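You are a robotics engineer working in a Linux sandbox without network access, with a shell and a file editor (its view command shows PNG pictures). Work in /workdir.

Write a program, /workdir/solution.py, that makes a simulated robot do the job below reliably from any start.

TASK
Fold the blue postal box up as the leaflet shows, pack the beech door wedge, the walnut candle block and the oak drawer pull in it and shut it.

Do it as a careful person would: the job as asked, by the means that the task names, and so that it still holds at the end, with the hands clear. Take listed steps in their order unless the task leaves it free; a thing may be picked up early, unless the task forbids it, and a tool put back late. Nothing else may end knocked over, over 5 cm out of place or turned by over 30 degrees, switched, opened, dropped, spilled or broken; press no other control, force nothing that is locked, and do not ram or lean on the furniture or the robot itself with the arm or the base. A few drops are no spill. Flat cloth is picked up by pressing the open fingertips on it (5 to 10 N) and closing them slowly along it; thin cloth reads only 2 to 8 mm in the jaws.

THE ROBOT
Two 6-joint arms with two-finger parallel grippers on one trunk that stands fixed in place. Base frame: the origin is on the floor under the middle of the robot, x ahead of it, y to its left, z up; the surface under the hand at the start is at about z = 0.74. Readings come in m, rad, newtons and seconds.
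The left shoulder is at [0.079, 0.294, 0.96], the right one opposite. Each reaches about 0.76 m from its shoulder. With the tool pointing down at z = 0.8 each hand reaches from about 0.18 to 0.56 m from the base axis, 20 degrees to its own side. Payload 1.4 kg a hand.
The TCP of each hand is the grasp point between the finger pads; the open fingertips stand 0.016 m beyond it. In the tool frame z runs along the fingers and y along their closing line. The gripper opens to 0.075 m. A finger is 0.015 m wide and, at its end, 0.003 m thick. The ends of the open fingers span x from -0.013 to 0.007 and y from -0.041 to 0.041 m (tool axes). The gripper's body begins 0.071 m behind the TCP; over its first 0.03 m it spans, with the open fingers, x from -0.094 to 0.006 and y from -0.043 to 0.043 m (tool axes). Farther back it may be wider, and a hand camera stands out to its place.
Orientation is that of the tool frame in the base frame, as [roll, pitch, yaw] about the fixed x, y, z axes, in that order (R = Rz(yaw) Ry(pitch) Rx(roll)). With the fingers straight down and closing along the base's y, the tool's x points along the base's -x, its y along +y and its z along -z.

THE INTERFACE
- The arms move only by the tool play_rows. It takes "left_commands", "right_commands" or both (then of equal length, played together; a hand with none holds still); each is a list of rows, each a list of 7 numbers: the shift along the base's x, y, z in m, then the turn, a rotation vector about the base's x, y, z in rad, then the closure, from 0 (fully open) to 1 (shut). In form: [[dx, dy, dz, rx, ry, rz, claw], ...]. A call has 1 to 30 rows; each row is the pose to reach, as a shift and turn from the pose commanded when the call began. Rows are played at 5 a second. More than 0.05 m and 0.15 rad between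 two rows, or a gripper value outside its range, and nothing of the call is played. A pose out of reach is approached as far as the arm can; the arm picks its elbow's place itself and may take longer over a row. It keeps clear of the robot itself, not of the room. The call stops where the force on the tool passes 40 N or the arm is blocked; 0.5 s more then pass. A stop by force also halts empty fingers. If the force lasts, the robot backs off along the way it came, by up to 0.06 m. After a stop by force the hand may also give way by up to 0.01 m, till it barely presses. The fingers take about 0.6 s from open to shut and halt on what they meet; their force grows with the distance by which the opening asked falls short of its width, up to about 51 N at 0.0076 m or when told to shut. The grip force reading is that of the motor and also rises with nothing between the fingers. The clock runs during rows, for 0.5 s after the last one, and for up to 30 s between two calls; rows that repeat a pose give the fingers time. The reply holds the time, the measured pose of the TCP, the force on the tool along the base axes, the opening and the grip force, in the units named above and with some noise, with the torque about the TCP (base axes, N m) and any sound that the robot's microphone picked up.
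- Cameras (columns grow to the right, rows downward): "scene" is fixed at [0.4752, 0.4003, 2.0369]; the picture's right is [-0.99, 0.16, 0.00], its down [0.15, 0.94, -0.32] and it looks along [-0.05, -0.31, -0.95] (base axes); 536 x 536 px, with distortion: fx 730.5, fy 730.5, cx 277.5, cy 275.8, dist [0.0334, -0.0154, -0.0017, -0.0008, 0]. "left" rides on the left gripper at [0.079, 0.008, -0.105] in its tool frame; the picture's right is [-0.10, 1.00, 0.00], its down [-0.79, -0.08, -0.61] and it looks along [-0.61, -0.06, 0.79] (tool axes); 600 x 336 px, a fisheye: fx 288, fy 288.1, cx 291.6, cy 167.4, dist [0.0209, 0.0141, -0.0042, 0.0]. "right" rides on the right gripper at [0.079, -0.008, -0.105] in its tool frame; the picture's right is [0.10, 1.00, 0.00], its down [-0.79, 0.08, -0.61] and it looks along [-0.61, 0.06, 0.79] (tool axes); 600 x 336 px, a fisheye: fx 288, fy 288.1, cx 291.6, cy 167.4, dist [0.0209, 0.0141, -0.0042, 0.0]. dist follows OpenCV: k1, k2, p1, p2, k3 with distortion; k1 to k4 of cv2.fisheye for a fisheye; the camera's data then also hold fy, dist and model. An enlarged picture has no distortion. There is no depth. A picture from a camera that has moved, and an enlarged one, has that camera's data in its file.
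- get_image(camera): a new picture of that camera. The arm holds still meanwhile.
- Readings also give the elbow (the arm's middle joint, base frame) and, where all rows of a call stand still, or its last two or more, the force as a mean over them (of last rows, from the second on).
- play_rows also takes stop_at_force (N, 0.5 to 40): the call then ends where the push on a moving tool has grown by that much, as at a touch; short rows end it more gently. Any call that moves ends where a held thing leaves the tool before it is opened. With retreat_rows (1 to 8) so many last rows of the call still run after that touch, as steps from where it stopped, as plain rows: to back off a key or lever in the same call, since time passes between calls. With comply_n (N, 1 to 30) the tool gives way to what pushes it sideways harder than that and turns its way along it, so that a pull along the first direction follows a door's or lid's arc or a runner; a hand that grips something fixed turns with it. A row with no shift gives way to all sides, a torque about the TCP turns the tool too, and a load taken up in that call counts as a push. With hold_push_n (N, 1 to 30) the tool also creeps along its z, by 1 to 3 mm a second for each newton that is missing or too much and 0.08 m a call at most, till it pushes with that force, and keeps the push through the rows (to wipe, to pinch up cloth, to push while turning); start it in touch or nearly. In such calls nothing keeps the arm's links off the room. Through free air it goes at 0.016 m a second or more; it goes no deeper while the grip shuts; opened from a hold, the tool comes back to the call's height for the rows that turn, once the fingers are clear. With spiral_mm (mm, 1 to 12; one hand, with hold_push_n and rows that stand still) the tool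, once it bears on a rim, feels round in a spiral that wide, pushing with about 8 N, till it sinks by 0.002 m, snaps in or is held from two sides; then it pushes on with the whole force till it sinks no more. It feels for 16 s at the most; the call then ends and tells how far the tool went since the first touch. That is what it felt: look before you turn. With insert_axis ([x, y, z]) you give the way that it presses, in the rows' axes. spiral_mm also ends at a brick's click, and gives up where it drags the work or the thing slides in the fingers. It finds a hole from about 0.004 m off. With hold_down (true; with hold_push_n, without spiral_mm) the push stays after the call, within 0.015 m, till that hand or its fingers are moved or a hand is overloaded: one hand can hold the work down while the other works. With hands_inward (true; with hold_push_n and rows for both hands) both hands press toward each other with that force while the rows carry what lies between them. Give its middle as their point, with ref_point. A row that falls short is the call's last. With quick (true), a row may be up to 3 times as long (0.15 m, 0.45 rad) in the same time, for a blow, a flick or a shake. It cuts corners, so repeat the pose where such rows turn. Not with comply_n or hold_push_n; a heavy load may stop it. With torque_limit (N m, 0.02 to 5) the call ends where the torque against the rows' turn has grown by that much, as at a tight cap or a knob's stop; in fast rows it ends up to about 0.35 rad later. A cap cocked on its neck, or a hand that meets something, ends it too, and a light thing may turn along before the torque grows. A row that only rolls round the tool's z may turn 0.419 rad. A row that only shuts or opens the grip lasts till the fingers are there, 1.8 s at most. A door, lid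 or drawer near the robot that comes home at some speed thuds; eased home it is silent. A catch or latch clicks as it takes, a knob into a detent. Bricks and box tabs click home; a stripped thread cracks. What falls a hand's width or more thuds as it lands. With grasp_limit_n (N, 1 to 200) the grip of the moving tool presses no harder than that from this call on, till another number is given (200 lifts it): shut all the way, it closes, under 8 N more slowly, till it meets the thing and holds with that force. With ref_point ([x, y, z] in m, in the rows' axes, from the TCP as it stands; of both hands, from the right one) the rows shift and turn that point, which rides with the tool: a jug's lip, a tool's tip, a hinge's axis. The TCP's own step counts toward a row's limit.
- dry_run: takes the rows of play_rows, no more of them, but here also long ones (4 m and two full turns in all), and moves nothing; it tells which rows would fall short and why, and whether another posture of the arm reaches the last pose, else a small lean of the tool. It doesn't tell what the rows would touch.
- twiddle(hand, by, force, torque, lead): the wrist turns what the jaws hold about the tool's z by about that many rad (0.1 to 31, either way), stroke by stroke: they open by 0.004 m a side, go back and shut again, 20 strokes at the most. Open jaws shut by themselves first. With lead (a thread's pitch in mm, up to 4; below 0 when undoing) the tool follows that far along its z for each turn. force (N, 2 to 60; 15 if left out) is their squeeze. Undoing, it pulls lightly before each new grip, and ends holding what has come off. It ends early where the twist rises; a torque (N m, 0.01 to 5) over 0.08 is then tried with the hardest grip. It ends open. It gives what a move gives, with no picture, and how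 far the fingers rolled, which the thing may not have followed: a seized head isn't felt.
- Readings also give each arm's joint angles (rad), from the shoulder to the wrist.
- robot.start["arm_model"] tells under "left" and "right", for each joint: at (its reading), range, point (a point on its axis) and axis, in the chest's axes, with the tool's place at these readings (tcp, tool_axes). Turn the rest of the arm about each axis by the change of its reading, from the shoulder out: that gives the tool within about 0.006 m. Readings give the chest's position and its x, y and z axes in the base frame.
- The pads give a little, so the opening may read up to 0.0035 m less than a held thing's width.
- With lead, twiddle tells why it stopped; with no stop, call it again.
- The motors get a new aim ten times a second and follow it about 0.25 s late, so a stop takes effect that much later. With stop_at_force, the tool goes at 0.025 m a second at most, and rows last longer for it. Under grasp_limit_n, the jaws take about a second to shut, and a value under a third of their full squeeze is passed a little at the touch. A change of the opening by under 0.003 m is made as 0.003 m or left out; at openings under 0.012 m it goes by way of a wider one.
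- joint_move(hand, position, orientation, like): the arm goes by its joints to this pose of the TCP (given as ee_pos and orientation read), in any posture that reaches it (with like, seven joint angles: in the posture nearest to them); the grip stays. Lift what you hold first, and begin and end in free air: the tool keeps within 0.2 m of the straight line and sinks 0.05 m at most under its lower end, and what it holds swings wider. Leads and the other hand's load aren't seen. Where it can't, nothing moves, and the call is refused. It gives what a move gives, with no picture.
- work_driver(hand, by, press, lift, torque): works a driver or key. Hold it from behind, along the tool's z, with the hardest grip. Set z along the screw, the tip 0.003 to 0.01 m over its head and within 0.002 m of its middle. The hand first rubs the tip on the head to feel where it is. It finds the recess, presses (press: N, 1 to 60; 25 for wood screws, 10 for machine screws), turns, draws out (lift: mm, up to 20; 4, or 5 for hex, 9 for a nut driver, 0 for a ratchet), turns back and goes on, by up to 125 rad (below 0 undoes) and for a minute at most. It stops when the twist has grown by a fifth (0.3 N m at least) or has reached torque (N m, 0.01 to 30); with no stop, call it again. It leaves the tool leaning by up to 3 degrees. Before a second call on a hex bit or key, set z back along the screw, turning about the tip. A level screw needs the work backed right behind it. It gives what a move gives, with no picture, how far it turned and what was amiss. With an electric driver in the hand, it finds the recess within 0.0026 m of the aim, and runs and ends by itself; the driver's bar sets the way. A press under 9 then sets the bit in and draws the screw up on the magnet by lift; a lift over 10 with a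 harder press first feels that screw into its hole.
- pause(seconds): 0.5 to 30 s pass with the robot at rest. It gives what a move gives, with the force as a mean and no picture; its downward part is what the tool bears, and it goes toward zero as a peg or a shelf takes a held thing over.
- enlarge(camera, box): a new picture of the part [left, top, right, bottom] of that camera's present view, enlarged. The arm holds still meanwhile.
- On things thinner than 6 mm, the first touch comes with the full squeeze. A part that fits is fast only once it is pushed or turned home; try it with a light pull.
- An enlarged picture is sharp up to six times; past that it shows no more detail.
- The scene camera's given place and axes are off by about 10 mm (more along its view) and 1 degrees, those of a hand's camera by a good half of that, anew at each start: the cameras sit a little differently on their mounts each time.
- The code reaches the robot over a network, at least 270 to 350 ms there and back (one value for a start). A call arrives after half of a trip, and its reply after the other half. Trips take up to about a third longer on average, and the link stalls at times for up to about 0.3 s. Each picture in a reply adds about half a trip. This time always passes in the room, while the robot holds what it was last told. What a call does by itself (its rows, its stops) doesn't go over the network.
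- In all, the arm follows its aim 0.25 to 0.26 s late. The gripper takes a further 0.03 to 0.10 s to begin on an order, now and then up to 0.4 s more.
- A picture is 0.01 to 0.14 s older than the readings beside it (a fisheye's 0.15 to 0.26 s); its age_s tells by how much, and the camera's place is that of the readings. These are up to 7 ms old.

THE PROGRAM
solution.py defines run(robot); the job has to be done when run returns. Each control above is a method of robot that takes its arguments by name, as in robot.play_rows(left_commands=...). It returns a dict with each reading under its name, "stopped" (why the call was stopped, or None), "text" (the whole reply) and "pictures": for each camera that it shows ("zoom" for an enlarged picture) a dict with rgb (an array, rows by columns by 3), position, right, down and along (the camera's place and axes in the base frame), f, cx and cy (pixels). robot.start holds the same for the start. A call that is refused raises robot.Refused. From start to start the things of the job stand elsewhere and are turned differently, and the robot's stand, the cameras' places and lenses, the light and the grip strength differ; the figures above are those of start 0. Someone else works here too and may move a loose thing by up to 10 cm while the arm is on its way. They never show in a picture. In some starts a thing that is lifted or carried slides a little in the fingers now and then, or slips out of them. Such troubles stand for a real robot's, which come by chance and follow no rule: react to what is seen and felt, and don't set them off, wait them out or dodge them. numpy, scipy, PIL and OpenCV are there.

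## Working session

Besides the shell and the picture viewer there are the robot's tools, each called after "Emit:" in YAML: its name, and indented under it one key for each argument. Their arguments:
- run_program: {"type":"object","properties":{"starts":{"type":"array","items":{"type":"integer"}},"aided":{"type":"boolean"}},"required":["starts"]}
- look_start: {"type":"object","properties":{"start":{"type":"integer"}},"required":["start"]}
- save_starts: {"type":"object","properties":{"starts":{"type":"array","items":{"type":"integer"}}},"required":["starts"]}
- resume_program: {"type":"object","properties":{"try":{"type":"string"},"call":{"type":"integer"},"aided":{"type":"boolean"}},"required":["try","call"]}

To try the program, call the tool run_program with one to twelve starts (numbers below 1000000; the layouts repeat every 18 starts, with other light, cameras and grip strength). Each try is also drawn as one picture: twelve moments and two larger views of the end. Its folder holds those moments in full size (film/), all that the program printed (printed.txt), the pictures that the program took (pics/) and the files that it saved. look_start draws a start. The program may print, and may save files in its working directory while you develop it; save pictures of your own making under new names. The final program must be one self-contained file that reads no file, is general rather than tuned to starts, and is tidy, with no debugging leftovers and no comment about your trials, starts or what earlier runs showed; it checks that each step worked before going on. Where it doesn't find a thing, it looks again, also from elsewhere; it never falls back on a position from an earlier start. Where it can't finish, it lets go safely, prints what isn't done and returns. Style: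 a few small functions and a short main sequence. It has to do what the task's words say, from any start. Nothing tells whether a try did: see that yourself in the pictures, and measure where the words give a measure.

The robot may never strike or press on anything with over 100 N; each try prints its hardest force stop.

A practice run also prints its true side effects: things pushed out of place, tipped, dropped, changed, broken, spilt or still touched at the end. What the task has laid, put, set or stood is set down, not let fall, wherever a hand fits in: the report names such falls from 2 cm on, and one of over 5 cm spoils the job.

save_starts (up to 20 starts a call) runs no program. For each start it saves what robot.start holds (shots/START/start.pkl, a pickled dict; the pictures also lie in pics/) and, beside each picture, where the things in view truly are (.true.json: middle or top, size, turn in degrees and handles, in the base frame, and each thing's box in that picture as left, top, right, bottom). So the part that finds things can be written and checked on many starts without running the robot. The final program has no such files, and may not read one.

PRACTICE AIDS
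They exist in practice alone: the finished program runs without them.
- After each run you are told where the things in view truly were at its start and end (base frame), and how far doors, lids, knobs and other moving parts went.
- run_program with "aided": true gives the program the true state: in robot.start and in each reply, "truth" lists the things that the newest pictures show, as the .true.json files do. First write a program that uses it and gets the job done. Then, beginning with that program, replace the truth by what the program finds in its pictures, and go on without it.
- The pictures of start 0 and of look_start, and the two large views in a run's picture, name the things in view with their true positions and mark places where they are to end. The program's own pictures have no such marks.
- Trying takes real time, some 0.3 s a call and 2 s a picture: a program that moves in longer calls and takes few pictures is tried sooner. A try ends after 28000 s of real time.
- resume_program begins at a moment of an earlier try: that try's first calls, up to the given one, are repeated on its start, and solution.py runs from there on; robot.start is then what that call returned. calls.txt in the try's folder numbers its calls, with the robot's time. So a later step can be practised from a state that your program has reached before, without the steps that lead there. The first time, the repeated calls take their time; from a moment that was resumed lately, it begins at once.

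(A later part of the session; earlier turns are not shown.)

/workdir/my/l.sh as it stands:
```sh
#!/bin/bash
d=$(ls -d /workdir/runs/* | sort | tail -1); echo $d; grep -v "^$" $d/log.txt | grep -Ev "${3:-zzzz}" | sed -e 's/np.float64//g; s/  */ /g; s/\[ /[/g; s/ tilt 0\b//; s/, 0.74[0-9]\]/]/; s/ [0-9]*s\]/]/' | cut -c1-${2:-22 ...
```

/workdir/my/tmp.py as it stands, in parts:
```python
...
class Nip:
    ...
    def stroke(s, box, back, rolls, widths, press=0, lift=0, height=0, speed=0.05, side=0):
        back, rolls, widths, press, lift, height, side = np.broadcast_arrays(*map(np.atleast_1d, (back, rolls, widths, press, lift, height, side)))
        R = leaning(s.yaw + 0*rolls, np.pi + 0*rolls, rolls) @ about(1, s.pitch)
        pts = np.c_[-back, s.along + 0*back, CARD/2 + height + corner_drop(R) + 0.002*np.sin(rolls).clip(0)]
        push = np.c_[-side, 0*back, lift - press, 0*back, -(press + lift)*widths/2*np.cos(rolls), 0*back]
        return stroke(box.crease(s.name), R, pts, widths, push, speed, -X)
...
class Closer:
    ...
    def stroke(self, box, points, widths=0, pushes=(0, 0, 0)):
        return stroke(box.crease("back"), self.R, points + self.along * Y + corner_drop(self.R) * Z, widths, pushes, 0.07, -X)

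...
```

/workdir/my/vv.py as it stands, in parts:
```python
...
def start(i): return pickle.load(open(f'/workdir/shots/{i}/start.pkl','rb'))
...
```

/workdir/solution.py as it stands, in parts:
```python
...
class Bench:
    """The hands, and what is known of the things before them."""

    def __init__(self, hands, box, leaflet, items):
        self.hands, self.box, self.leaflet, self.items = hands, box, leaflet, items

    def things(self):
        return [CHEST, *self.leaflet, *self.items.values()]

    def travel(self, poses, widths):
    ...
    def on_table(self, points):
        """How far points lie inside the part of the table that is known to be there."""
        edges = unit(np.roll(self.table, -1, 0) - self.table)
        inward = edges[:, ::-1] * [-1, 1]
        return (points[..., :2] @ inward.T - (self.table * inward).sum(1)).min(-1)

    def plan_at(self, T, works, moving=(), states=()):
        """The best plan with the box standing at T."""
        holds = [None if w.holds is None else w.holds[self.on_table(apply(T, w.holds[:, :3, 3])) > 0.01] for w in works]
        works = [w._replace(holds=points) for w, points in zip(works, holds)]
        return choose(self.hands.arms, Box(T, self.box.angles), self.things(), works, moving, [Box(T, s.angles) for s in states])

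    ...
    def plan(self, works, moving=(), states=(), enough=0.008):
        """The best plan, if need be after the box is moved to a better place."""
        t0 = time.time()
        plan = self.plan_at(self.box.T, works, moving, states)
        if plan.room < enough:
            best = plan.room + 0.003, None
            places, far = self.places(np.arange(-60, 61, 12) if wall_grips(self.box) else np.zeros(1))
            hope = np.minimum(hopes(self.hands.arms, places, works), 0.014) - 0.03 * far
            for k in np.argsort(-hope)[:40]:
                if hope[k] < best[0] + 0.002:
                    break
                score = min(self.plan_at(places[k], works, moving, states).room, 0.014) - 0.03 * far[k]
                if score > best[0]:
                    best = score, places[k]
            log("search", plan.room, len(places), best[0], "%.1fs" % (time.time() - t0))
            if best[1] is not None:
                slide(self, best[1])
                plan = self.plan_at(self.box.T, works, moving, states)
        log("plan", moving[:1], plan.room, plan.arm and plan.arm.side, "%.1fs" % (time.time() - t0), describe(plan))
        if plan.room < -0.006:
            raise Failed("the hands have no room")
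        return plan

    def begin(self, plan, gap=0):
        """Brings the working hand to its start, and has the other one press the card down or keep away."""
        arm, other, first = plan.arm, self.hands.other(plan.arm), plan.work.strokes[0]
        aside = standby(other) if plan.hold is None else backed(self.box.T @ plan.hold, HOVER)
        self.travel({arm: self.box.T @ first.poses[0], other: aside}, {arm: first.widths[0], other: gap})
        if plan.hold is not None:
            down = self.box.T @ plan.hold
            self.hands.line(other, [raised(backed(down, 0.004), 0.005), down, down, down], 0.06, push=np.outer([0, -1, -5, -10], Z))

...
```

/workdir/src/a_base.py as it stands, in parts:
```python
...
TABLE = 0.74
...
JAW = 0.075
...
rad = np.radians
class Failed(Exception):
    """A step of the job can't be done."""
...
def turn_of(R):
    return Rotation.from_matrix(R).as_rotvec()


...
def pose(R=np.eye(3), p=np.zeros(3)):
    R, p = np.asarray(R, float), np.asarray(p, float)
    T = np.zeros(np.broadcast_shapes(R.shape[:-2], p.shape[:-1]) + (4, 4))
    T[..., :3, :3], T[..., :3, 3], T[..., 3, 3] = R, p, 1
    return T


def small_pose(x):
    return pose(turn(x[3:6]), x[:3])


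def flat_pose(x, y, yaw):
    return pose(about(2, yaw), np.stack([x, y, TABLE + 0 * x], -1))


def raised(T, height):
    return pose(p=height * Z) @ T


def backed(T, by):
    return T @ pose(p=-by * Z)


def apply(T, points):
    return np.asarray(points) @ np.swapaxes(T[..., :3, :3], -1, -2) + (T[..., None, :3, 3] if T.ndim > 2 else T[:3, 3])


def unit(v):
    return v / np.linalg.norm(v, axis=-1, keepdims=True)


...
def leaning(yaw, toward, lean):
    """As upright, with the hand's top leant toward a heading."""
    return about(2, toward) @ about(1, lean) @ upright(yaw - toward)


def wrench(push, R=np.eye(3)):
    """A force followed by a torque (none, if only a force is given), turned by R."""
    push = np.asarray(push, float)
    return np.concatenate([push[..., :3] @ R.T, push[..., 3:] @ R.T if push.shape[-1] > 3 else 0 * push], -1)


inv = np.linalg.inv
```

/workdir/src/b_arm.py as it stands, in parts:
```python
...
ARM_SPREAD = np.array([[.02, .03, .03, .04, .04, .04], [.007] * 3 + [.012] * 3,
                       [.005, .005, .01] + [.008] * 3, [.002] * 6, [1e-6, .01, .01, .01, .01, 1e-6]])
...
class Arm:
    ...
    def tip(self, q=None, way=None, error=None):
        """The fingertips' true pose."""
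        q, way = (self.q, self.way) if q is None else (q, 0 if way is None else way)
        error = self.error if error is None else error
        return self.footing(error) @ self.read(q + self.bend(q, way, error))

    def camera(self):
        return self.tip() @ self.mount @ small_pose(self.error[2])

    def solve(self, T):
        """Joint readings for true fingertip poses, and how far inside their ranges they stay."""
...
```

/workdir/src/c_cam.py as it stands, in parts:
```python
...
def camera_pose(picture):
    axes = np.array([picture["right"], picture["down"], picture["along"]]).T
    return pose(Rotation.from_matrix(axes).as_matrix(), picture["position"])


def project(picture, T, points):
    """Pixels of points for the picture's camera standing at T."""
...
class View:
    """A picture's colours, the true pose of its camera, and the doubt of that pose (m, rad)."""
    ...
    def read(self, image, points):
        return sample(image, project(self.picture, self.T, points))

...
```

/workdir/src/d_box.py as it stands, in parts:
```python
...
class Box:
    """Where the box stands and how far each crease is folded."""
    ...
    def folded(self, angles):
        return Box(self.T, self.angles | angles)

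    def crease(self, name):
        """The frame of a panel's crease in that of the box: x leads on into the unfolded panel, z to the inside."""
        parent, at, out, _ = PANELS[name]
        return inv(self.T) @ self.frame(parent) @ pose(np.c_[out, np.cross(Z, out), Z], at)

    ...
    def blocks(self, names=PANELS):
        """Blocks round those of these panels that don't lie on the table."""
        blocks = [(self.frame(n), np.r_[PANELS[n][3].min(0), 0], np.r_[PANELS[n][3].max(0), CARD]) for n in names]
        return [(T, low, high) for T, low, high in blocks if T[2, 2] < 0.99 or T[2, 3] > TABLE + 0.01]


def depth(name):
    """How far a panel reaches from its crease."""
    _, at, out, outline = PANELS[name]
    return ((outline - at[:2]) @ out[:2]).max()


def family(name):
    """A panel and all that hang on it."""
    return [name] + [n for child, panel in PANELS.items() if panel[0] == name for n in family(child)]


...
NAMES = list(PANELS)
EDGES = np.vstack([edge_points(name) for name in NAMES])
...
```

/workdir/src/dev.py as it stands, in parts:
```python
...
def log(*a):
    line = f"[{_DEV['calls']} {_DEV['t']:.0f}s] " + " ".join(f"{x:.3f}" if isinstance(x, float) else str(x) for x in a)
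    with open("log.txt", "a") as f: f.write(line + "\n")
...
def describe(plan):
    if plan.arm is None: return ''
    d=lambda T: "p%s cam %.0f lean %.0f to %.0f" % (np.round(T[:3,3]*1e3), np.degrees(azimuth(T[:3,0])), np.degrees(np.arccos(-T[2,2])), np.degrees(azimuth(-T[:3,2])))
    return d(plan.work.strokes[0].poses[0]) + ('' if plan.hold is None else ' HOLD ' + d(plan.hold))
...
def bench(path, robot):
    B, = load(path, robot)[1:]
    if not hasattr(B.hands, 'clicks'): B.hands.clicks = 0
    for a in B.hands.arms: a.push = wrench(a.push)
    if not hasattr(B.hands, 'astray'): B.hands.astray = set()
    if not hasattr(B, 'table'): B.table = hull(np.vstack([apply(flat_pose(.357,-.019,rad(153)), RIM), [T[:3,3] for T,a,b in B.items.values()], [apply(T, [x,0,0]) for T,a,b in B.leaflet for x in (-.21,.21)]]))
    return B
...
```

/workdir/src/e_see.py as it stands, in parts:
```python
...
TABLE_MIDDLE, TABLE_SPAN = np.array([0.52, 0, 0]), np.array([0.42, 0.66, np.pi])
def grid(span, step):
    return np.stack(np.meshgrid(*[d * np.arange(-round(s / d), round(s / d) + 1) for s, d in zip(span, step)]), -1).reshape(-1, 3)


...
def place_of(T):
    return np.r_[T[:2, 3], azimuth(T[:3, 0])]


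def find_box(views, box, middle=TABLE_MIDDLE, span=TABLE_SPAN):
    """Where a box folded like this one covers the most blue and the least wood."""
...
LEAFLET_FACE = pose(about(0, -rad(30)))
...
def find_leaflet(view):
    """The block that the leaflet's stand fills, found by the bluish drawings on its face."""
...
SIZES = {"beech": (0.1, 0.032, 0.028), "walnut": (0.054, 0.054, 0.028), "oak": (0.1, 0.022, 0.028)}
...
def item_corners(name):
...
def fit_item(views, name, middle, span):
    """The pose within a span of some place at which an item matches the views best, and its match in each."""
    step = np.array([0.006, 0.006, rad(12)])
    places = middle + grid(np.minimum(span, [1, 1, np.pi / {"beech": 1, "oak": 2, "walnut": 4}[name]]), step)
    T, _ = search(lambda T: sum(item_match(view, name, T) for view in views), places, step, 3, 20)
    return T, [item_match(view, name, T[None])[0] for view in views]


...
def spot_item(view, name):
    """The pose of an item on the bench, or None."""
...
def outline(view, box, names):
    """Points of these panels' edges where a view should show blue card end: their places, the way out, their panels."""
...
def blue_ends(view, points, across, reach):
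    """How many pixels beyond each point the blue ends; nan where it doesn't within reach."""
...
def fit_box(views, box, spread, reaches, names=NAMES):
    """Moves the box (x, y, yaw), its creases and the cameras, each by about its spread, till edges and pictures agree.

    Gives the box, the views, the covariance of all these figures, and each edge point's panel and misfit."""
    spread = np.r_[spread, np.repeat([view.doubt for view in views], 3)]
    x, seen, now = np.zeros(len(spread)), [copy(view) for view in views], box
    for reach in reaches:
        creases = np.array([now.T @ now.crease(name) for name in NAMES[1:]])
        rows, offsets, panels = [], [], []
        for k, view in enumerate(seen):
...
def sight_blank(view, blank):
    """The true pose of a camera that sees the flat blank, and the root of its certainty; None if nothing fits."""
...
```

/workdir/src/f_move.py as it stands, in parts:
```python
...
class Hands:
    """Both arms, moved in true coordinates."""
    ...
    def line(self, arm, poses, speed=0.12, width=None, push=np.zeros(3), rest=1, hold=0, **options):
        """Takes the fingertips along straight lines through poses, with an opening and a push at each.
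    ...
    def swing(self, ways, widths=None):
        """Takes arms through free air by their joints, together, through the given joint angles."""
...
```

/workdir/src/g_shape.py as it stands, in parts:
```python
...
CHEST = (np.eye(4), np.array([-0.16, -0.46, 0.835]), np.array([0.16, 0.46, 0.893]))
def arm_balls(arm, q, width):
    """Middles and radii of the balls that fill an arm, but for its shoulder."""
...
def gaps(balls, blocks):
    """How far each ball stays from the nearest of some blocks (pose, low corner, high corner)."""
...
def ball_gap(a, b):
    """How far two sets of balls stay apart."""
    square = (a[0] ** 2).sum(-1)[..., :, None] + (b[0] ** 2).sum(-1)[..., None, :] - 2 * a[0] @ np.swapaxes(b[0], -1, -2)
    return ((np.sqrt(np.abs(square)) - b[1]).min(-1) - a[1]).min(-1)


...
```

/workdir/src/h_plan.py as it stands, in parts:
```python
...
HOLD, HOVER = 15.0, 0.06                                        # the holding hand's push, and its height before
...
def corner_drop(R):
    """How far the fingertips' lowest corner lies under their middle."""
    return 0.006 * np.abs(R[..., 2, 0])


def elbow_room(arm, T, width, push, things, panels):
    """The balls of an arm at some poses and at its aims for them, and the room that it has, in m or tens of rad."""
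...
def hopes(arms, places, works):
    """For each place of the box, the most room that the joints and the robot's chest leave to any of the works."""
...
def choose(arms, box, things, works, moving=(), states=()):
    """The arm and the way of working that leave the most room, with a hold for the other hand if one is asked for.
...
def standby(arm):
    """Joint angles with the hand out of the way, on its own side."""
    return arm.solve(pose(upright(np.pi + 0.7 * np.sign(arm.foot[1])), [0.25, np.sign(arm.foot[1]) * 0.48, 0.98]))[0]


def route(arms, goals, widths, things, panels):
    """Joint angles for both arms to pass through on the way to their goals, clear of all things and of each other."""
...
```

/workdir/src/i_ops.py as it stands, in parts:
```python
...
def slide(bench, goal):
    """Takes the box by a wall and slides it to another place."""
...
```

```bash
cd /workdir && grep -H -E "side[+-]=1[3-4][0-9]" runs/*/log.txt | sed 's/  */ /g; s/_start6.log.txt//' | cut -c1-150 | tail -22; grep -v "^$" runs/033_start6/log.txt | sed 's/  */ /g' | cut -c1-150 | sed -n 1,40p
```

```text
runs/032:[75 169s] at [-39.5 49.4 31.9] off [ 1.9 15.1 -3.7] w 40.3 box [0.392, -0.037, 0.741] yaw 151.0 tilt 0 side-=134.4
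runs/032:[76 171s] at [-38. 48.7 30.3] off [-2.3 16.8 -0.8] w 40.3 box [0.392, -0.037, 0.741] yaw 151.0 tilt 0 side-=136.0 back ear-=-2.7 front ear-=-
runs/032:[77 172s] at [-36.7 48.8 29.5] off [-3.7 18.9 -0.4] w 40.3 box [0.392, -0.037, 0.741] yaw 151.0 tilt 0 side-=137.4 back ear-=-5.6 front ear-=
runs/032:[78 173s] at [-36. 48.4 29. ] off [-5. 20.6 -0.2] w 40.3 box [0.392, -0.037, 0.741] yaw 151.0 tilt 0 side-=138.1 back ear-=-7.1 front ear-=-7
runs/032:[79 175s] at [-36.1 48.1 28.7] off [-6.8 22.3 0.1] w 40.3 box [0.392, -0.037, 0.741] yaw 151.0 tilt 0 side-=138.7 back ear-=-8.2 front ear-=-
runs/032:[80 176s] at [-35.7 47.9 28.5] off [-8.1 23.9 0.4] w 40.3 box [0.392, -0.037, 0.741] yaw 152.0 tilt 0 side-=139.1 back ear-=-9.3 front ear-=-
runs/032:[81 177s] at [-35. 47.6 28. ] off [-8.9 25.4 0.3] w 40.3 box [0.392, -0.037, 0.741] yaw 152.0 tilt 0 side-=139.5 back ear-=-10.0 front ear-=-
runs/032:[82 178s] at [-35.1 47.3 28.1] off [-10.1 26.7 0.6] w 40.7 box [0.392, -0.037, 0.741] yaw 152.0 tilt 0 side-=139.7 back ear-=-10.5 front ear-
runs/032:[83 180s] at [-35. 46.9 27.8] off [-11.2 27.7 0.6] w 40.7 box [0.392, -0.037, 0.741] yaw 152.0 tilt 0 side-=139.9 back ear-=-10.9 front ear-=
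runs/032:[84 181s] at [-35. 46.5 27.7] off [-12.4 28.5 0.7] w 40.7 box [0.392, -0.037, 0.741] yaw 152.0 tilt 0 side-=140.0 back ear-=-11.2 front ear-=
runs/032:[116 249s] at [ 31.2 -48.7 35.6] off [ 6.3 7.8 -1.3] w 40.3 box [0.401, -0.047, 0.741] yaw 157.0 tilt 0 side+=138.6 back ear+=-6.9 front ear+
runs/032:[117 251s] at [ 28.8 -49.5 33.7] off [ 3.2 5.2 -0.6] w 40.3 box [0.401, -0.047, 0.741] yaw 157.0 tilt 0 side+=142.4 back ear+=-15.8 front ear
runs/033:[105 233s] at [ 34. -42.6 34.5] off [-6.8 2.4 2. ] w 40.3 box [0.398, -0.048, 0.741] yaw 158.0 tilt 0 side+=138.4 back ear+=-6.5 front ear+=-
runs/033:[106 235s] at [ 33. -42.3 33.5] off [-7.6 2.7 2. ] w 40.3 box [0.398, -0.048, 0.741] yaw 158.0 tilt 0 side+=139.8 back ear+=-10.6 front ear+=
runs/033:[107 261s] box [0.398, -0.049, 0.741] yaw 158.0 tilt 0 side+=142.4 back ear+=-17.6 front ear+=-17.6 side-=82.9
[86 186s] plan ['side+'] 0.007 right 2.3s p[124. -45. 55.] cam 93 lean 30 to 81 HOLD p[-49. -63. 6.] cam 116 lean 30 to -91
[86 186s] route 0.100 3.221 0.000
[90 202s] at [125.7 -37.7 4.2] off [ 1.2 7.3 -0.6] w 39.9 box [0.392, -0.037, 0.741] yaw 152.0 tilt 0 side-=83.0
[91 205s] TEXT ['stopped in row 6 (left hand): the arm was blocked (hand on something outside); the commanded pose is now the measured one']
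[91 205s] STOPPED stopped in row 6 (left hand): the arm was blocked (hand on something outside); the commanded pose is now the measured one
[91 205s] at [116.5 -38.6 5.2] off [-1. 6.4 0.4] w 39.9 box [0.392, -0.037, 0.741] yaw 152.0 tilt 0 side-=83.0
[92 208s] TEXT ['stopped in row 10 (left hand): the arm was blocked (hand on something outside); the commanded pose is now the measured one']
[92 208s] STOPPED stopped in row 10 (left hand): the arm was blocked (hand on something outside); the commanded pose is now the measured one
[92 208s] at [105.4 -19.2 16.7] off [ 3.9 25.8 -19.4] w 39.9 box [0.397, -0.046, 0.741] yaw 157.0 tilt 0 side-=83.0
[93 210s] at [120.3 -46.6 45.5] off [-4.2 -1.6 0.8] w 39.9 box [0.397, -0.046, 0.741] yaw 157.0 tilt 0 side-=82.9
[94 213s] at [121.5 -39. 4.4] off [-3. 6. -0.4] w 39.9 box [0.397, -0.046, 0.741] yaw 157.0 tilt 0 side-=82.9
[95 215s] at [111.4 -37.2 4.3] off [-6.1 7.8 -0.4] w 41.0 box [0.397, -0.046, 0.741] yaw 157.0 tilt 0 side-=82.9
[96 218s] TEXT ['stopped in row 7 (left hand): the arm was blocked (hand on something outside); the commanded pose is now the measured one']
[96 218s] STOPPED stopped in row 7 (left hand): the arm was blocked (hand on something outside); the commanded pose is now the measured one
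[96 218s] at [109.5 -35.3 31.6] off [ 8.1 9.7 -4.5] w 40.3 box [0.398, -0.048, 0.744] yaw 158.0 tilt 2 side+=26.9 side-=82.9
[97 220s] at [116.5 -43.5 44.4] off [-8. 1.5 -0.3] w 39.9 box [0.398, -0.048, 0.741] yaw 158.0 tilt 0 side+=12.0 side-=82.9
[98 222s] at [116.6 -44.1 6.7] off [-7.9 0.9 1. ] w 39.9 box [0.398, -0.048, 0.741] yaw 158.0 tilt 0 side+=11.3 side-=82.9
[99 224s] at [112.5 -42.7 5.7] off [-5. 2.3 0. ] w 40.7 box [0.398, -0.048, 0.741] yaw 158.0 tilt 0 side+=10.9 side-=82.9
[100 225s] at [105.8 -43.1 21.3] off [-7.6 1.9 1.8] w 40.7 box [0.398, -0.048, 0.741] yaw 158.0 tilt 0 side+=29.0 side-=82.9
[100 225s] angle 22.068 offset [ 3.822 0. -0.641]
[101 227s] at [102.3 -42.8 28.7] off [-6.9 2.2 -1.9] w 40.7 box [0.398, -0.048, 0.741] yaw 158.0 tilt 0 side+=38.4 side-=82.9
[101 227s] angle 33.287 offset [5.403 0. 0.934]
[102 228s] at [ 94. -43.3 38.2] off [-9.6 1.7 -0.3] w 40.3 box [0.398, -0.048, 0.741] yaw 158.0 tilt 0 side+=53.3 side-=82.9
[102 228s] angle 50.570 offset [7.555 0. 0.936]
[103 230s] at [ 82.2 -43.1 45. ] off [-9.2 1.9 -0.8] w 40.3 box [0.398, -0.048, 0.741] yaw 158.0 tilt 0 side+=69.3 side-=82.9
[103 230s] angle 69.446 offset [8.408 0. 1.223]
[104 232s] at [ 53.1 -43.2 46.9] off [-5.9 1.8 0.7] w 40.3 box [0.398, -0.048, 0.741] yaw 158.0 tilt 0 side+=107.9 side-=82.9
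[104 232s] angle 110.245 offset [7.175 0. 0.486]
[105 233s] at [ 34. -42.6 34.5] off [-6.8 2.4 2. ] w 40.3 box [0.398, -0.048, 0.741] yaw 158.0 tilt 0 side+=138.4 back ear+=-6.5 front ear+=-6.5 side-
[105 233s] angle 141.053 offset [ 6.987 0. -0.599]
[106 235s] at [ 33. -42.3 33.5] off [-7.6 2.7 2. ] w 40.3 box [0.398, -0.048, 0.741] yaw 158.0 tilt 0 side+=139.8 back ear+=-10.6 front ear+=-10.7 sid
[106 235s] angle 142.994 offset [ 7.288 0. -1.141]
[107 261s] box [0.398, -0.049, 0.741] yaw 158.0 tilt 0 side+=142.4 back ear+=-17.6 front ear+=-17.6 side-=82.9
[108 263s] at [ 82.3 -44.6 79.2] off [-9.7 0.4 0. ] w 39.9 box [0.398, -0.049, 0.741] yaw 158.0 tilt 0 side+=84.9 back ear+=-5.4 front ear+=-5.5 side-
[109 266s] CHECKPOINT walls call 109
[109 266s] plan ['front ear+'] 0.019 left 0.1s p[ 90. -112. 75.] cam 96 lean 0 to -180 HOLD p[ 0. 110. 3.] cam 34 lean 12 to 113
[109 266s] route 0.100 1.618 0.000
[112 274s] at [ 97.5 -110.5 19.3] off [ 7.7 1.8 -12.7] w 30.0 box [0.398, -0.049, 0.741] yaw 158.0 tilt 0 side+=84.9 back ear+=-5.4 front ear+=-5.5 si
[113 277s] at [ 93.2 -110.4 18.6] off [ 3.4 2. -13.4] w 3.0 box [0.397, -0.048, 0.741] yaw 158.0 tilt 0 side+=90.2 back ear+=-5.4 front ear+=-6.0 side
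[114 280s] at [ 70.1 -104.2 19.4] off [ 5.2 0.5 -12.6] w 3.4 box [0.397, -0.048, 0.742] yaw 158.0 tilt 0 side+=90.3 back ear+=-5.4 front ear+=37.0 sid
```

```bash
cd /workdir && for r in 039 040; do echo == $r; sed -n '/^def main/,$p' runs/${r}_start6/solution.py; grep -v "^$" runs/${r}_start6/log.txt | sed 's/  */ /g; s/np.float64//g' | cut -c1-160 | tail -32; done
```

```text
== 039
def main(robot):
    B=bench('/workdir/runs/036_start6/ck_front.pkl',robot); log(tr(1))
    roll_front(B); keep('rolled',B); log(tr(1))
[200 524s] aim off left 1.879
[200 524s] aim off right 2.817
[202 528s] at [ 1 -210 49] off [1 0 1] w45 
[203 532s] at [ -3 -107 94] off [-3 3 2] w45 front=86 rim=6 inner=5 frontE+=89 frontE-=89
[204 533s] at [ -1 -84 87] off [-1 12 -2] w48 front=93 rim=16 inner=12 side+=81 frontE+=114 frontE-=106
[204 533s] bend 41.000 place [-21.172 -1.503 84.853] offset [5.468 0. 0.706]
[205 535s] at [ -2 -74 75] off [-2 9 0] w49 rim=43 inner=13 frontE+=109 side-=78 frontE-=103
[205 535s] bend 66.000 place [-31.678 -1.963 72.393] offset [ 6.923 0. -0.207]
[206 537s] at [ -1 -70 63] off [-1 7 4] w46 front=92 rim=59 inner=15 side+=82 frontE+=105 side-=82 frontE-=106
[206 537s] bend 84.000 place [-34.432 -1.292 61.076] offset [ 6.893 0. -2.448]
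[207 538s] at [ -1 -68 57] off [-1 5 10] w42 rim=54 inner=35 side+=83 side-=83 frontE-=105
[207 538s] bend 95.000 place [-34.419 -1.519 54.492] offset [ 6.669 0. -6.627]
[208 540s] at [ -2 -66 53] off [-2 7 16] w36 front=91 rim=53 inner=46 side+=85 frontE+=103 side-=85 frontE-=103
[208 540s] bend 102.000 place [-33.577 -1.802 50.158] offset [ 6.671 0. -11.682]
[209 541s] at [ 1 -70 28] off [1 3 1] w33 front=88 rim=73 inner=69 side+=88 frontE+=90 side-=88 frontE-=89
[209 541s] bend 145.000 place [-28.266 0.995 25.761] offset [ 4.886 0. -6.352]
[210 544s] TEXT ['stopped in row 3 (left hand): the held thing left the tool; the commanded pose is now the measured one']
[210 544s] STOPPED stopped in row 3 (left hand): the held thing left the tool; the commanded pose is now the measured one
[210 544s] at [ 4 -79 16] off [ 4 1 -2] w16 front=90 rim=72 inner=106 frontE-=90
[210 544s] bend 179.000 place [-10.243 4.222 13.308] offset [ 3.141 0. -2.44 ]
[211 545s] at [ 5 -79 18] off [ 5 -1 -5] w9 rim=73 inner=107 back=1 box=(346, 4, 158.0, 1)
[212 548s] at [ 5 -77 14] off [5 1 3] w9 rim=74 back=0 box=(346, 4, 158.0, 0)
[213 549s] at [ 10 -79 4] off [10 -1 -7] w12 rim=73 inner=106
[214 550s] at [ 10 -80 5] off [10 -2 -6] w14 
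[215 553s] at [ 12 -83 69] off [ 1 -3 -1] w18 
[216 555s] at [ 16 -82 55] off [ 6 -5 -2] w0 
[217 557s] at [ 18 -82 52] off [ 8 -4 -5] w0 
[218 558s] at [ 22 -83 49] off [12 -5 -9] w0 
[219 560s] at [ 25 -83 45] off [ 15 -5 -12] w0 
[220 562s] at [ 11 -82 86] off [ 1 -4 -1] w0 
[221 564s] CHECKPOINT rolled call 221
[221 564s] front=90 rim=73 inner=106 side+=88 backE+=85 frontE+=90 side-=88 backE-=94 frontE-=90 box=(346, 4, 158.0, 0)
== 040
def main(robot):
    B=bench('/workdir/runs/039_start6/ck_rolled.pkl',robot); log(tr(1)); H=B.hands
    for arm in H.arms:
        log('before', (arm.aim-arm.q)*1e3, 'lag', arm.lag(arm.q, arm.way)*1e3, 'off', (arm.tip()[:3,3]-arm.tip(arm.goal)[:3,3])*1e3)
        resync(H, arm)
    arm=H.left; T=arm.tip(arm.goal)
    for d in ([0,.03,.02],[0,0,0],[.03,0,.02],[0,0,0]):
        H.line(arm,[pose(p=d)@T]); log('off', (arm.tip()[:3,3]-arm.tip(arm.goal)[:3,3])*1e3,(arm.aim-arm.q-arm.lag(arm.q,arm.way))*1e3)
    resync(H, arm)
    roller=Roller((inv(B.box.T@B.box.crease('front'))@T)[:3,:3]); box=B.box
    top=np.array([-.006,0,.054])
    B.do(arm, roller.centred(box,[top+.012*Z]*2,.003))
    B.do(arm, roller.centred(box,[top],.003,-2*Z))
    for press in (16,24,30):
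        B.do(arm, roller.centred(box, [top] * 2, 0.003, -press * Z))
        if H.clicks>=2: break
    B.do(arm, roller.centred(box, [top, top + 0.03 * Z], 0.003))
    B.look(arm); keep('latched',B)
    fold_up(B,'wing-',rad(172),3); keep('wing-',B); log(tr(1))
[238 628s] route 0.300 3.680 0.000
[239 636s] TEXT ['left hand out of reach, approached as far as the arm can: row 30 (row 30: the arm would meet the other arm; short by 0.01 m and 0.14 rad)', 'r
[240 637s] TEXT ['left hand out of reach, approached as far as the arm can: row 1 (row 1: the arm would meet the other arm; short by 0.01 m and 0.122 rad)', 'ri
[240 637s] aim off left 25.221
[240 637s] aim off right 27.993
[241 638s] TEXT ['left hand out of reach, approached as far as the arm can: row 1 (row 1: the arm would meet the other arm; short by 0.008 m and 0.122 rad)', 'r
[243 643s] at [-120 210 16] off [-8 5 12] w40 box=(408, 30, 159.0, 0)
[244 646s] at [-29 225 32] off [76 20 29] w40 
[245 648s] at [-21 227 66] off [69 22 35] w40 
[246 650s] at [-115 213 70] off [-3 8 26] w40 
[247 652s] at [-121 210 16] off [-9 5 13] w40 
[248 654s] at [-28 225 32] off [76 20 29] w40 
[249 656s] at [-21 228 66] off [69 23 35] w40 
[250 658s] at [-116 213 69] off [-5 8 26] w40 
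[251 661s] at [-121 210 16] off [-9 5 13] w40 
[252 663s] at [-27 226 31] off [78 21 28] w40 
[253 665s] at [-21 228 66] off [69 23 35] w40 
[254 667s] at [-116 216 69] off [-4 11 26] w40 
[255 669s] at [-120 211 14] off [-8 6 11] w40 
[256 672s] at [-27 226 31] off [78 21 28] w40 
[257 674s] at [-21 228 65] off [69 23 34] w40 
[258 675s] at [-116 213 69] off [-4 8 26] w40 
[258 675s] Traceback (most recent call last):
 File "solution.py", line 1248, in run
 main(robot)
 ~~~~^^^^^^^
 File "solution.py", line 1311, in main
 fold_up(B,'wing-',rad(172),3); keep('wing-',B); log(tr(1))
 ~~~~~~~^^^^^^^^^^^^^^^^^^^^^^
 File "solution.py", line 905, in fold_up
 raise Failed("the " + name + " doesn't come up")
<run_path>.Failed: the wing- doesn't come up
```

```bash
cd /workdir && grep -v "^$" runs/036_start6/log.txt | sed 's/  */ /g; s/np.float64//g' | cut -c1-150 | sed -n '/ears call/,/front call/p'; grep -v "^$" runs/052_start6/log.txt | sed 's/  */ /g; s/np.float64//g' | cut -c1-150
```

```text
[180 469s] CHECKPOINT ears call 180
[180 469s] side+=83 backE+=85 frontE+=84 side-=80 backE-=94 frontE-=81 box=(346, 3, 158.0, 0)
[180 469s] plan ['front'] 0.012 left 0.9s p[ 18. -175. 52.] cam -0 lean 5 to -90 HOLD p[36. 28. 7.] cam 126 lean 45 to 142
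[180 469s] route 0.100 1.764 0.000
[181 476s] aim off left 1.698
[181 476s] aim off right 4.279
[183 481s] at [ 22 -173 2] off [4 2 0] w40 box=(346, 4, 158.0, 0)
[184 483s] at [ 21 -165 2] off [3 3 1] w40 
[185 486s] at [ 19 -110 76] off [ 1 25 1] w40 front=1 rim=-1 inner=-1
[186 488s] at [ 16 -171 43] off [-2 4 1] w40 
[187 491s] at [ 22 -171 2] off [4 4 0] w40 
[188 493s] at [ 20 -165 3] off [2 4 1] w40 
[189 496s] at [ 22 -131 77] off [4 4 2] w40 front=34 rim=14 inner=13
[190 498s] at [ 18 -172 43] off [0 3 1] w40 front=12 rim=0 inner=1
[191 500s] at [ 21 -172 5] off [3 4 2] w40 front=4 inner=0
[192 502s] at [ 20 -164 5] off [2 4 2] w40 front=3
[193 504s] at [ 20 -150 55] off [2 3 3] w40 front=27 rim=5 inner=4
[193 504s] angle 30.913 offset [ 1.623 0. -1.548]
[194 506s] at [ 20 -130 79] off [2 2 3] w40 front=41 rim=9 inner=8
[194 506s] angle 48.612 offset [ 1.829 0. -2.355]
[195 508s] at [ 20 -102 96] off [2 1 5] w40 front=59 frontE-=82
[195 508s] angle 67.262 offset [ 1.408 0. -3.501]
[196 510s] at [ 20 -80 98] off [2 2 2] w40 front=72 rim=8 inner=7 side+=82 frontE+=86 side-=79 frontE-=85
[196 510s] angle 79.872 offset [ 1.741 0. -2.904]
[197 511s] 
[198 514s] at [ 18 -154 135] off [0 1 0] w40 front=36 rim=1 inner=1 frontE+=84 frontE-=82
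[199 517s] CHECKPOINT front call 199
[405 994s] front=90 rim=81 inner=98 back=38 flap=52? side+=89 wing+=101 backE+=92 frontE+=90 side-=89 wing-=102? backE-=94 frontE-=90? box=(408, 88, 1
[405 994s] plan ['back'] 0.018 right 0.0s p[ 30. 289. 109.] cam 0 lean 31 to 90 HOLD p[ -0. -80. 52.] cam -0 lean 32 to -90
[405 994s] route 0.100 1.939 0.000
[407 1000s] anchor [ 0.489 6.021 47.682]
[408 1004s] at [ 28 130 186] off [-2 -4 3] w0 lid=4 frontE+=91
[409 1006s] at [ 28 59 187] off [-2 -3 1] w0 back=90 lid=10
[410 1009s] at [ 30 53 133] off [0 1 2] w41 back=91 lid=28
[411 1010s] at [30 60 95] off [ 0 -3 6] w73 lid=41
[412 1010s] 
[412 1010s] CHECKPOINT half call 412
[413 1012s] B [-50. -0. 103.] A [-4. 5. 50.] lid=45
[414 1015s] B [-51. -0. 103.] A [44. -0. 95.] frontE+=90
[415 1016s] B [-51. -0. 90.] A [44. -0. 96.] lid=53
[416 1018s] B [-52. -0. 84.] A [44. -0. 96.] lid=58
[419 1021s] B [-61. -0. 80.] A [14. -0. 92.] lid=63 flap=64 box=(412, 94, 178.0, 0)
[420 1023s] B [-64. -0. 83.] A [-5. -1. 84.] lid=60 flap=98 box=(413, 97, 178.0, 0)
[421 1025s] B [-67. -0. 85.] A [-14. -1. 83.] lid=59 flap=116 box=(413, 100, 177.0, 0)
[422 1028s] B [-70. -0. 85.] A [-18. -2. 83.] flap=125 box=(413, 103, 177.0, 0)
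[424 1030s] B [-73. -0. 80.] A [-19. -1. 73.] lid=64 flap=129
[425 1032s] B [-75. -0. 75.] A [-18. -1. 62.] back=90 lid=68
[426 1034s] B [-75. -0. 71.] A [-17. -1. 59.] back=91 lid=70 flap=128
[427 1036s] B [-75. -0. 69.] A [-15. -2. 56.] back=90 lid=71 flap=126 box=(413, 104, 177.0, 0)
[428 1039s] B [-75. -0. 67.] A [-14. -1. 55.] lid=74 flap=125
[430 1041s] B [-60. -0. 48.] A [ 9. -2. 81.] back=88 lid=95 flap=85 side+=90 backE+=90 backE-=90 box=(411, 96, 178.0, 0)
[431 1043s] B [-60. -0. 48.] A [ 40. -0. 110.] box=(411, 95, 178.0, 0)
[432 1044s] B [-58. -0. 47.] A [ 40. -0. 110.] box=(410, 94, 178.0, 0)
[433 1044s] 
[435 1053s] B [-53. -0. 62.] A [ 40. -2. 112.] box=(408, 90, 178.0, 0)
[436 1055s] B [-20. -0. 130.] A [ 40. -2. 112.] 
[437 1055s] 
[440 1076s] front=90 rim=81 inner=98 back=88 lid=95 flap=85 side+=90 wing+=101 backE+=90 frontE+=90 side-=89? wing-=102? backE-=90 frontE-=90? box=(40
[440 1076s] CHECKPOINT shut call 440
```

```bash
cd /workdir && python3 -c "
import cv2,json
for f in ('runs/048_start6/pics/469_zoom',):
    print(cv2.imread(f+'.png').shape, open(f+'.json').read())
"; grep -h enlarge runs/048_start6/calls.txt runs/052_start6/calls.txt | tail -3; for f in runs/052_start6/pics/*zoom.png; do python3 -c "import cv2;print(cv2.imread('$f').shape)"; done
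cat >> src/e_see.py <<'E'


def edge_match(views, box, names):
    """How many points of these panels' edges the views bear out, less some for those they speak against."""
    total = 0
    for view in views:
        points, across, _ = outline(view, box, names)
        inside, outside = (view.read(view.card, points + side * across) for side in (-3, 2))
        against = (inside < -0.5) | (outside > 0.5)
        total += np.where(np.isnan(off := blue_ends(view, points, across, 2)), -0.4 * against, 1 - (off / 3) ** 2).sum()
    return total


def track(views, box, unsure):
    """The box as the views show it, and the share of its edges that fit; some angles are only known to lie in a range."""
    still = [name for name in NAMES if not any(name in family(other) for other in unsure)]
    spread = np.r_[0.015, 0.015, 0.08, [rad(4 if abs(box.angles[name]) > 0.08 or name in unsure else 0.7) for name in NAMES[1:]]]
    now, seen = fit_box(views, box, np.r_[spread[:3], spread[3:] / 3], (24, 14, 8, 5), still)[:2]
    for name, (low, high) in unsure.items():
        angles = np.arange(low, high, 0.0012 / min(depth(name) * len(family(name)), 0.1))
        matches = [edge_match(seen, now.folded({name: angle}), family(name)) for angle in angles]
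        now = now.folded({name: angles[np.argmax(matches - 2 * np.abs(angles - box.angles[name]))]})
    now, _, _, panels, misfit = fit_box(views, now, spread, (8, 5, 3, 2))
    return now, (np.abs(misfit) < 1.5).sum() / (len(misfit) + 30)


# ---------------------------------------------------------------- measuring the arms

FINGER_ENDS = np.array([[0.0055, -0.0385, -0.002], [0.0055, 0.0385, -0.002]])


def fingertip_pixels(arm, pictures):
    """The open fingers' grey ends, which stay put while blue card and wood move behind them."""
    colour = np.percentile([np.abs(p["rgb"][..., 2] - p["rgb"][..., 0].astype(float)) for p in pictures], 70, axis=0)
    ends = []
    for x, y in project(pictures[0], arm.mount, FINGER_ENDS).astype(int):
        patch = cv2.resize(colour[y - 30:y + 40, x - 35:x + 35], None, fx=4, fy=4, interpolation=cv2.INTER_CUBIC)
        _, labels, stats, _ = cv2.connectedComponentsWithStats(np.uint8(patch < np.percentile(patch, 60) / 2))
        rows, columns = np.nonzero(labels == 1 + stats[1:, 4].argmax())
        top = rows < rows.min() + 6
        ends.append([x - 35 + (columns[top].mean() + 0.5) / 4 - 0.5, y - 30 + rows.min() / 4 - 0.5])
    return np.array(ends)


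def fit_arms(sights, ends, blank):
    """Sets the arms' errors so that all their views of the blank agree; gives the blank's pose and the mean misfit."""
    arms = list(ends)

    def misfit(x):
        seen_from = inv(flat_pose(*x[:3]))
        out = [x[3:], (x[:3] - blank) / [0.04, 0.04, 0.05]]
        for arm, error in zip(arms, x[3:].reshape(-1, 5, 6) * ARM_SPREAD):
            q, way, seen, root = (np.array(column) for column in zip(*sights[arm]))
            mount = arm.mount @ small_pose(error[2])
            off = inv(seen) @ seen_from @ arm.tip(q, way, error) @ mount
            out.append((root @ np.c_[off[:, :3, 3], turn_of(off[:, :3, :3])][..., None]).ravel())
            picture, pixels = ends[arm]
            out.append((project(picture, mount, FINGER_ENDS) - pixels).ravel() / 0.4)
        return np.concatenate(out)
    fit = least_squares(misfit, np.r_[blank, np.zeros(30 * len(arms))], loss="soft_l1", f_scale=2.5, max_nfev=25,
                        x_scale=np.r_[0.01, 0.01, 0.02, np.ones(30 * len(arms))])
    for arm, error in zip(arms, fit.x[3:].reshape(-1, 5, 6) * ARM_SPREAD):
        arm.error = error
    log("fit", fit.cost, len(fit.fun), fit.x[:3], np.abs(fit.fun).max())
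    return flat_pose(*fit.x[:3]), fit.cost / len(fit.fun)
E
cat > src/j_job.py <<'E'


# ---------------------------------------------------------------- the bench

HOME = np.array([0.4, 0.0])      # where the middle of the blank is best worked on


def hull(points):
    return cv2.convexHull(np.float32(points[:, :2]))[:, 0].astype(float)


def grown(block, by):
    return block[0], block[1] - by, block[2] + by


class Bench:
    """The hands, and what is known of the things before them."""

    def __init__(self, robot):
        self.hands = Hands(robot)
        self.scene = np.eye(4)           # takes the scene camera's given pose to its true one
        self.box, self.leaflet, self.items = Box(flat_pose(*TABLE_MIDDLE)), [], {}
        self.table, self.mirrors = None, [1, -1]
        self.margin = 0.03               # round all things, for as long as the arms' errors aren't known
        self.rng = np.random.default_rng(0)

    def things(self):
        return [CHEST] + [grown(block, self.margin) for block in [*self.leaflet, *self.items.values()]]

    def on_table(self, points):
        """How far points lie inside the part of the table that is known to be there."""
        inward = unit(np.roll(self.table, -1, 0) - self.table)[:, ::-1] * [-1, 1]
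        return (points[..., :2] @ inward.T - (self.table * inward).sum(1)).min(-1)

    # Seeing

    def scene_view(self, points=None, doubt=(0.003, 0.001)):
        """The scene camera's view, enlarged round some points if they are given."""
        picture = self.hands.robot.start["pictures"]["scene"]
        size = np.array(picture["rgb"].shape[1::-1])
        if points is None:
            picture = self.hands.picture("scene")
        else:
            pixels = project(picture, self.scene @ camera_pose(picture), points)
            half = np.clip(np.ptp(pixels, axis=0).max() / 2 + 12, 45, size.min() / 2)
            middle = np.clip((pixels.min(0) + pixels.max(0)) / 2, half, size - half)
            picture = self.hands.enlarged(np.r_[middle - half, middle + half])
        return View(picture, self.scene @ camera_pose(picture), doubt)

    def hand_view(self, arm, doubt=(0.002, 0.005)):
        return View(self.hands.picture(arm.side), arm.camera(), doubt)

    def look(self, arm=None, unsure=None):
        """Finds the box's place and angles anew, above all as a working hand sees them; unsure gives ranges of angles."""
        views = [self.scene_view(self.box.corners() @ self.box.T[:3, :3].T + self.box.T[:3, 3])]
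        views += [self.hand_view(arm, (0.0007, 0.003))] if arm else []
        box, share = track(views, self.box, unsure or {})
        if share < 0.45:
            views += [self.hand_view(other) for other in self.hands.arms if other is not arm] + [self.scene_view()]
            rough = find_box(views, self.box, place_of(self.box.T), [0.15, 0.15, rad(48)])
            box, share = max([track(views, guess, unsure or {}) for guess in (self.box, rough) if guess], key=lambda found: found[1])
        if share < 0.25:
            raise Failed("the box isn't to be seen")
        moved = np.abs(apply(inv(self.box.T) @ box.T, self.box.corners()) - self.box.corners()).max()
        self.box = box
        return moved

    def put_item(self, name, T):
        self.items[name] = T, SIZES[name] * np.array([-0.5, -0.5, 0]), SIZES[name] * np.array([0.5, 0.5, 1])

    def spot(self, name, view):
        """Looks for an item on the table, and closely at what seems to be it."""
        T = spot_item(view, name)
        if T is not None:
            close = self.scene_view(apply(T, 2 * item_corners(name))) if view.picture.get("model") != "fisheye" else view
            T, (match,) = fit_item([close], name, place_of(T), [0.018, 0.018, np.pi])
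            log("spot", name, place_of(T), match)
            if match > 0.35:
                self.put_item(name, T)
                return True
        return False

    # Moving

    def travel(self, poses, widths=None):
        """Takes hands through free air to poses, or to joint angles."""
        goals = {arm: arm.solve(T)[0] if np.ndim(T) == 2 else T for arm, T in poses.items()}
        ways = route(self.hands.arms, goals, widths or {}, self.things(), self.box.blocks(), self.rng)
        self.hands.swing(ways, widths)

    def stand_by(self):
        self.travel({arm: standby(arm) for arm in self.hands.arms})

    def plan_at(self, T, works, moving=(), states=()):
        """The best plan with the box standing at T."""
        holds = [None if w.holds is None else w.holds[self.on_table(apply(T, w.holds[:, :3, 3])) > 0.01] for w in works]
        works = [w._replace(holds=points) for w, points in zip(works, holds)]
        return choose(self.hands.arms, Box(T, self.box.angles), self.things(), works, moving, [Box(T, s.angles) for s in states])

    def places(self):
        """Where the box can slide to in a straight line, and what speaks against each place."""
        here = place_of(self.box.T)
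        spots = np.r_[HOME, here[2]] + grid([0.14, 0.27, rad(60)], [0.02, 0.03, rad(12)])
        spots = spots[self.on_table(apply(flat_pose(*spots.T), self.box.corners(["floor"]))).min(-1) > 0]
        corners = self.box.corners()
        rim = np.vstack([corners, (corners + np.roll(corners, 1, 0)) / 2])
        way = flat_pose(*np.linspace(here + 0 * spots, spots, 7).T)
        clear = gaps((apply(way, rim), 0), [*self.leaflet, *self.items.values()]).min(-1)
        spots = spots[(clear >= np.minimum(clear[:, :1], [0] + [0.015] * 5 + [0.025]) - 0.001).all(1)]
        T = flat_pose(*spots.T)
        astray = np.linalg.norm(apply(T, [0.04 * Y])[:, 0, :2] - HOME, axis=1) + 0.2 * np.abs(T[:, 0, 1])
        return T, 0.025 * np.linalg.norm((spots - here) * [1, 1, 0.2], axis=1) + 0.025 * (astray - astray.min(initial=1))

    def plan(self, works, moving=(), states=(), enough=0.006):
        """The best of some ways of working, if need be after the box is slid to a better place."""
        works = [work._replace(cost=work.cost + self.rng.uniform(0, 0.001)) for work in works]
        for _ in range(3):
            plan = self.plan_at(self.box.T, works, moving, states)
            log("plan", moving[:1], plan.room, describe(plan))
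            if plan.room >= enough:
                break
            places, costs = self.places()
            best, enough = (min(plan.room + 0.003, enough) - 0.02 * (plan.room < 0), None), min(enough, 0.001)
            hope = np.minimum(hopes(self.hands.arms, places, works), 0.014) - costs
            for k in np.argsort(-hope)[:50]:
                if hope[k] < best[0] + 0.002:
                    break
                room = self.plan_at(places[k], works, moving, states).room
                if room > plan.room + 0.002 and min(room, 0.014) - costs[k] > best[0]:
                    best = min(room, 0.014) - costs[k], places[k]
            if best[1] is None:
                break
            slide(self, best[1])
        else:
            plan = self.plan_at(self.box.T, works, moving, states)
        if plan.room < -0.006:
            raise Failed("the hands have no room")
        return plan

    def begin(self, plan, gap=0):
        """Brings the working hand to its start, and has the other one press the card down or keep away."""
        arm, other, first = plan.arm, self.hands.other(plan.arm), plan.work.strokes[0]
        aside = standby(other) if plan.hold is None else backed(self.box.T @ plan.hold, HOVER)
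        self.travel({arm: self.box.T @ first.poses[0], other: aside}, {arm: first.widths[0], other: gap})
        if self.look(arm) > 0.025:
            raise Failed("the box has been moved")
        if plan.hold is not None:
            down = self.box.T @ plan.hold
            self.hands.line(other, [raised(backed(down, 0.004), 0.005), down, down, down], 0.06, push=np.outer([0, -1, -5, -10], Z))

    def do(self, arm, s, **options):
        """Makes a stroke."""
        return self.hands.line(arm, self.box.T @ s.poses, s.speed, s.widths, wrench(s.pushes, self.box.T[:3, :3]), **options)

    def place(self, arm, name, side=0):
        """Where a hand's fingertips are in the frame of a crease: their middle, or the inner (-1) or outer (1) one."""
        T = inv(self.box.T @ self.box.crease(name)) @ arm.tip()
        return T[:3, 3] + side * T[:3, 1] * np.sign(T[0, 1]) * arm.width / 2 - corner_drop(T[:3, :3]) * Z

    def end(self, plan):
        if plan.hold is not None:
            self.hands.withdraw(self.hands.other(plan.arm), HOVER)


# ---------------------------------------------------------------- finding everything

def survey(bench):
    """Moves the arms out of the scene camera's way, and finds the blank, the leaflet and the items."""
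    view = bench.scene_view()
    bench.leaflet = [block for block in [find_leaflet(view)] if block]
    bench.stand_by()
    view = bench.scene_view()
    bench.leaflet = [block for block in [find_leaflet(view)] if block] or bench.leaflet
    blank = find_box([view], Box(np.eye(4))) or find_box([bench.hand_view(arm) for arm in bench.hands.arms], Box(np.eye(4)))
    if blank is None or not bench.leaflet:
        raise Failed("the blank or the leaflet isn't to be seen")
    bench.box = blank
    for name in SIZES:
        bench.spot(name, view)
    feet = apply(bench.leaflet[0][0] @ inv(LEAFLET_FACE), [[x, y, 0] for x in (-0.21, 0.21) for y in (0, 0.15)])
    bench.table = hull(np.vstack([apply(blank.T, blank.corners()), feet, *(apply(T, [low, high]) for T, low, high in bench.items.values())]))


def viewpoints(bench, arm):
    """Joint angles from which a hand's camera sees much of the blank, each as unlike those before as can be."""
    middle = (HOME + bench.box.T[:2, 3]) / 2
    places = np.r_[middle, TABLE + 0.11] + bench.rng.uniform(-1, 1, (2500, 3)) * [0.12, 0.2, 0.035]
    T = pose(leaning(*(bench.rng.uniform(0, 1, (2500, 3)) * [2 * np.pi, 2 * np.pi, 0.75]).T), places)
    q, middles, radii, room = elbow_room(arm, T, JAW, 0 * Z, bench.things(), [])
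    other = bench.hands.other(arm)
    room = np.minimum(room, ball_gap((middles[0], radii), arm_balls(other, standby(other), JAW)) - 0.08)
    rim = apply(inv(T @ arm.mount) @ bench.box.T, EDGES[EDGES[:, 6] > 0, :3][::4])
    x, y = np.moveaxis(project(bench.hands.robot.start["pictures"][arm.side], np.eye(4), rim), -1, 0)
    seen = (np.abs(x - 300) < 270) & (y > 20) & (y < np.where(np.abs(x - 300) < 150, 150, 310)) & (rim[..., 2] > 0)
    sight = (seen / np.linalg.norm(rim, axis=-1).clip(0.25)).sum(1) * (room > 0.012)
    q = q[np.argsort(-sight)[:max((sight > 0.5 * sight.max()).sum(), 20)]]
    picked = [0]
    for _ in range(9):
        picked.append((np.abs(q[:, None] - q[picked]) * [2, 2, 2, 1, 1.5, 0.7]).sum(-1).min(1).argmax())
    return [*sorted(q[picked[:7]], key=lambda angles: angles[5]), *q[picked[7:]]]


def calibrate(bench):
    """Measures the errors of the arms and the cameras on views of the flat blank."""
    survey(bench)
    sights, ends, blank = {}, {}, bench.box
    for arm in bench.hands.arms:
        other, sights[arm], pictures = bench.hands.other(arm), [], []
        for q in viewpoints(bench, arm):
            bench.travel({arm: q} if pictures else {arm: q, other: standby(other)}, {arm: JAW})
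            view = bench.hand_view(arm, (0.02, 0.08))
            pictures.append(view.picture)
            if sight := sight_blank(view, blank):
                sights[arm].append((arm.q, arm.way, inv(blank.T) @ sight[0], sight[1]))
            if len(sights[arm]) == 7:
                break
        if len(sights[arm]) < 5:
            raise Failed("a hand's camera doesn't find the blank")
        ends[arm] = pictures[0], fingertip_pixels(arm, pictures)
    bench.stand_by()
    view = bench.scene_view(apply(blank.T, blank.corners()), (0.01, 0.02))
    sight = sight_blank(view, blank)
    T, misfit = fit_arms(sights, ends, place_of(blank.T))
    if sight is None or misfit > 1.5:
        raise Failed("the views of the blank don't agree")
    bench.scene, bench.margin = T @ inv(blank.T) @ sight[0] @ inv(view.T) @ bench.scene, 0
    survey(bench)
    bench.look()
E
```

```text
(536, 536, 3) {"position": [0.6117, 0.6796, 1.3823], "right": [-0.9456, 0.3253, 0.0], "down": [0.2057, 0.598, -0.7746], "along": [-0.252, -0.7325, -0.6324], "f": 1135.0, "cx": 316.7, "cy": 135.4, "age_s": 0.024}
404 1000.9 s enlarge
418 1018.9 s enlarge
440 1077.4 s enlarge
(536, 536, 3)
(536, 536, 3)
```

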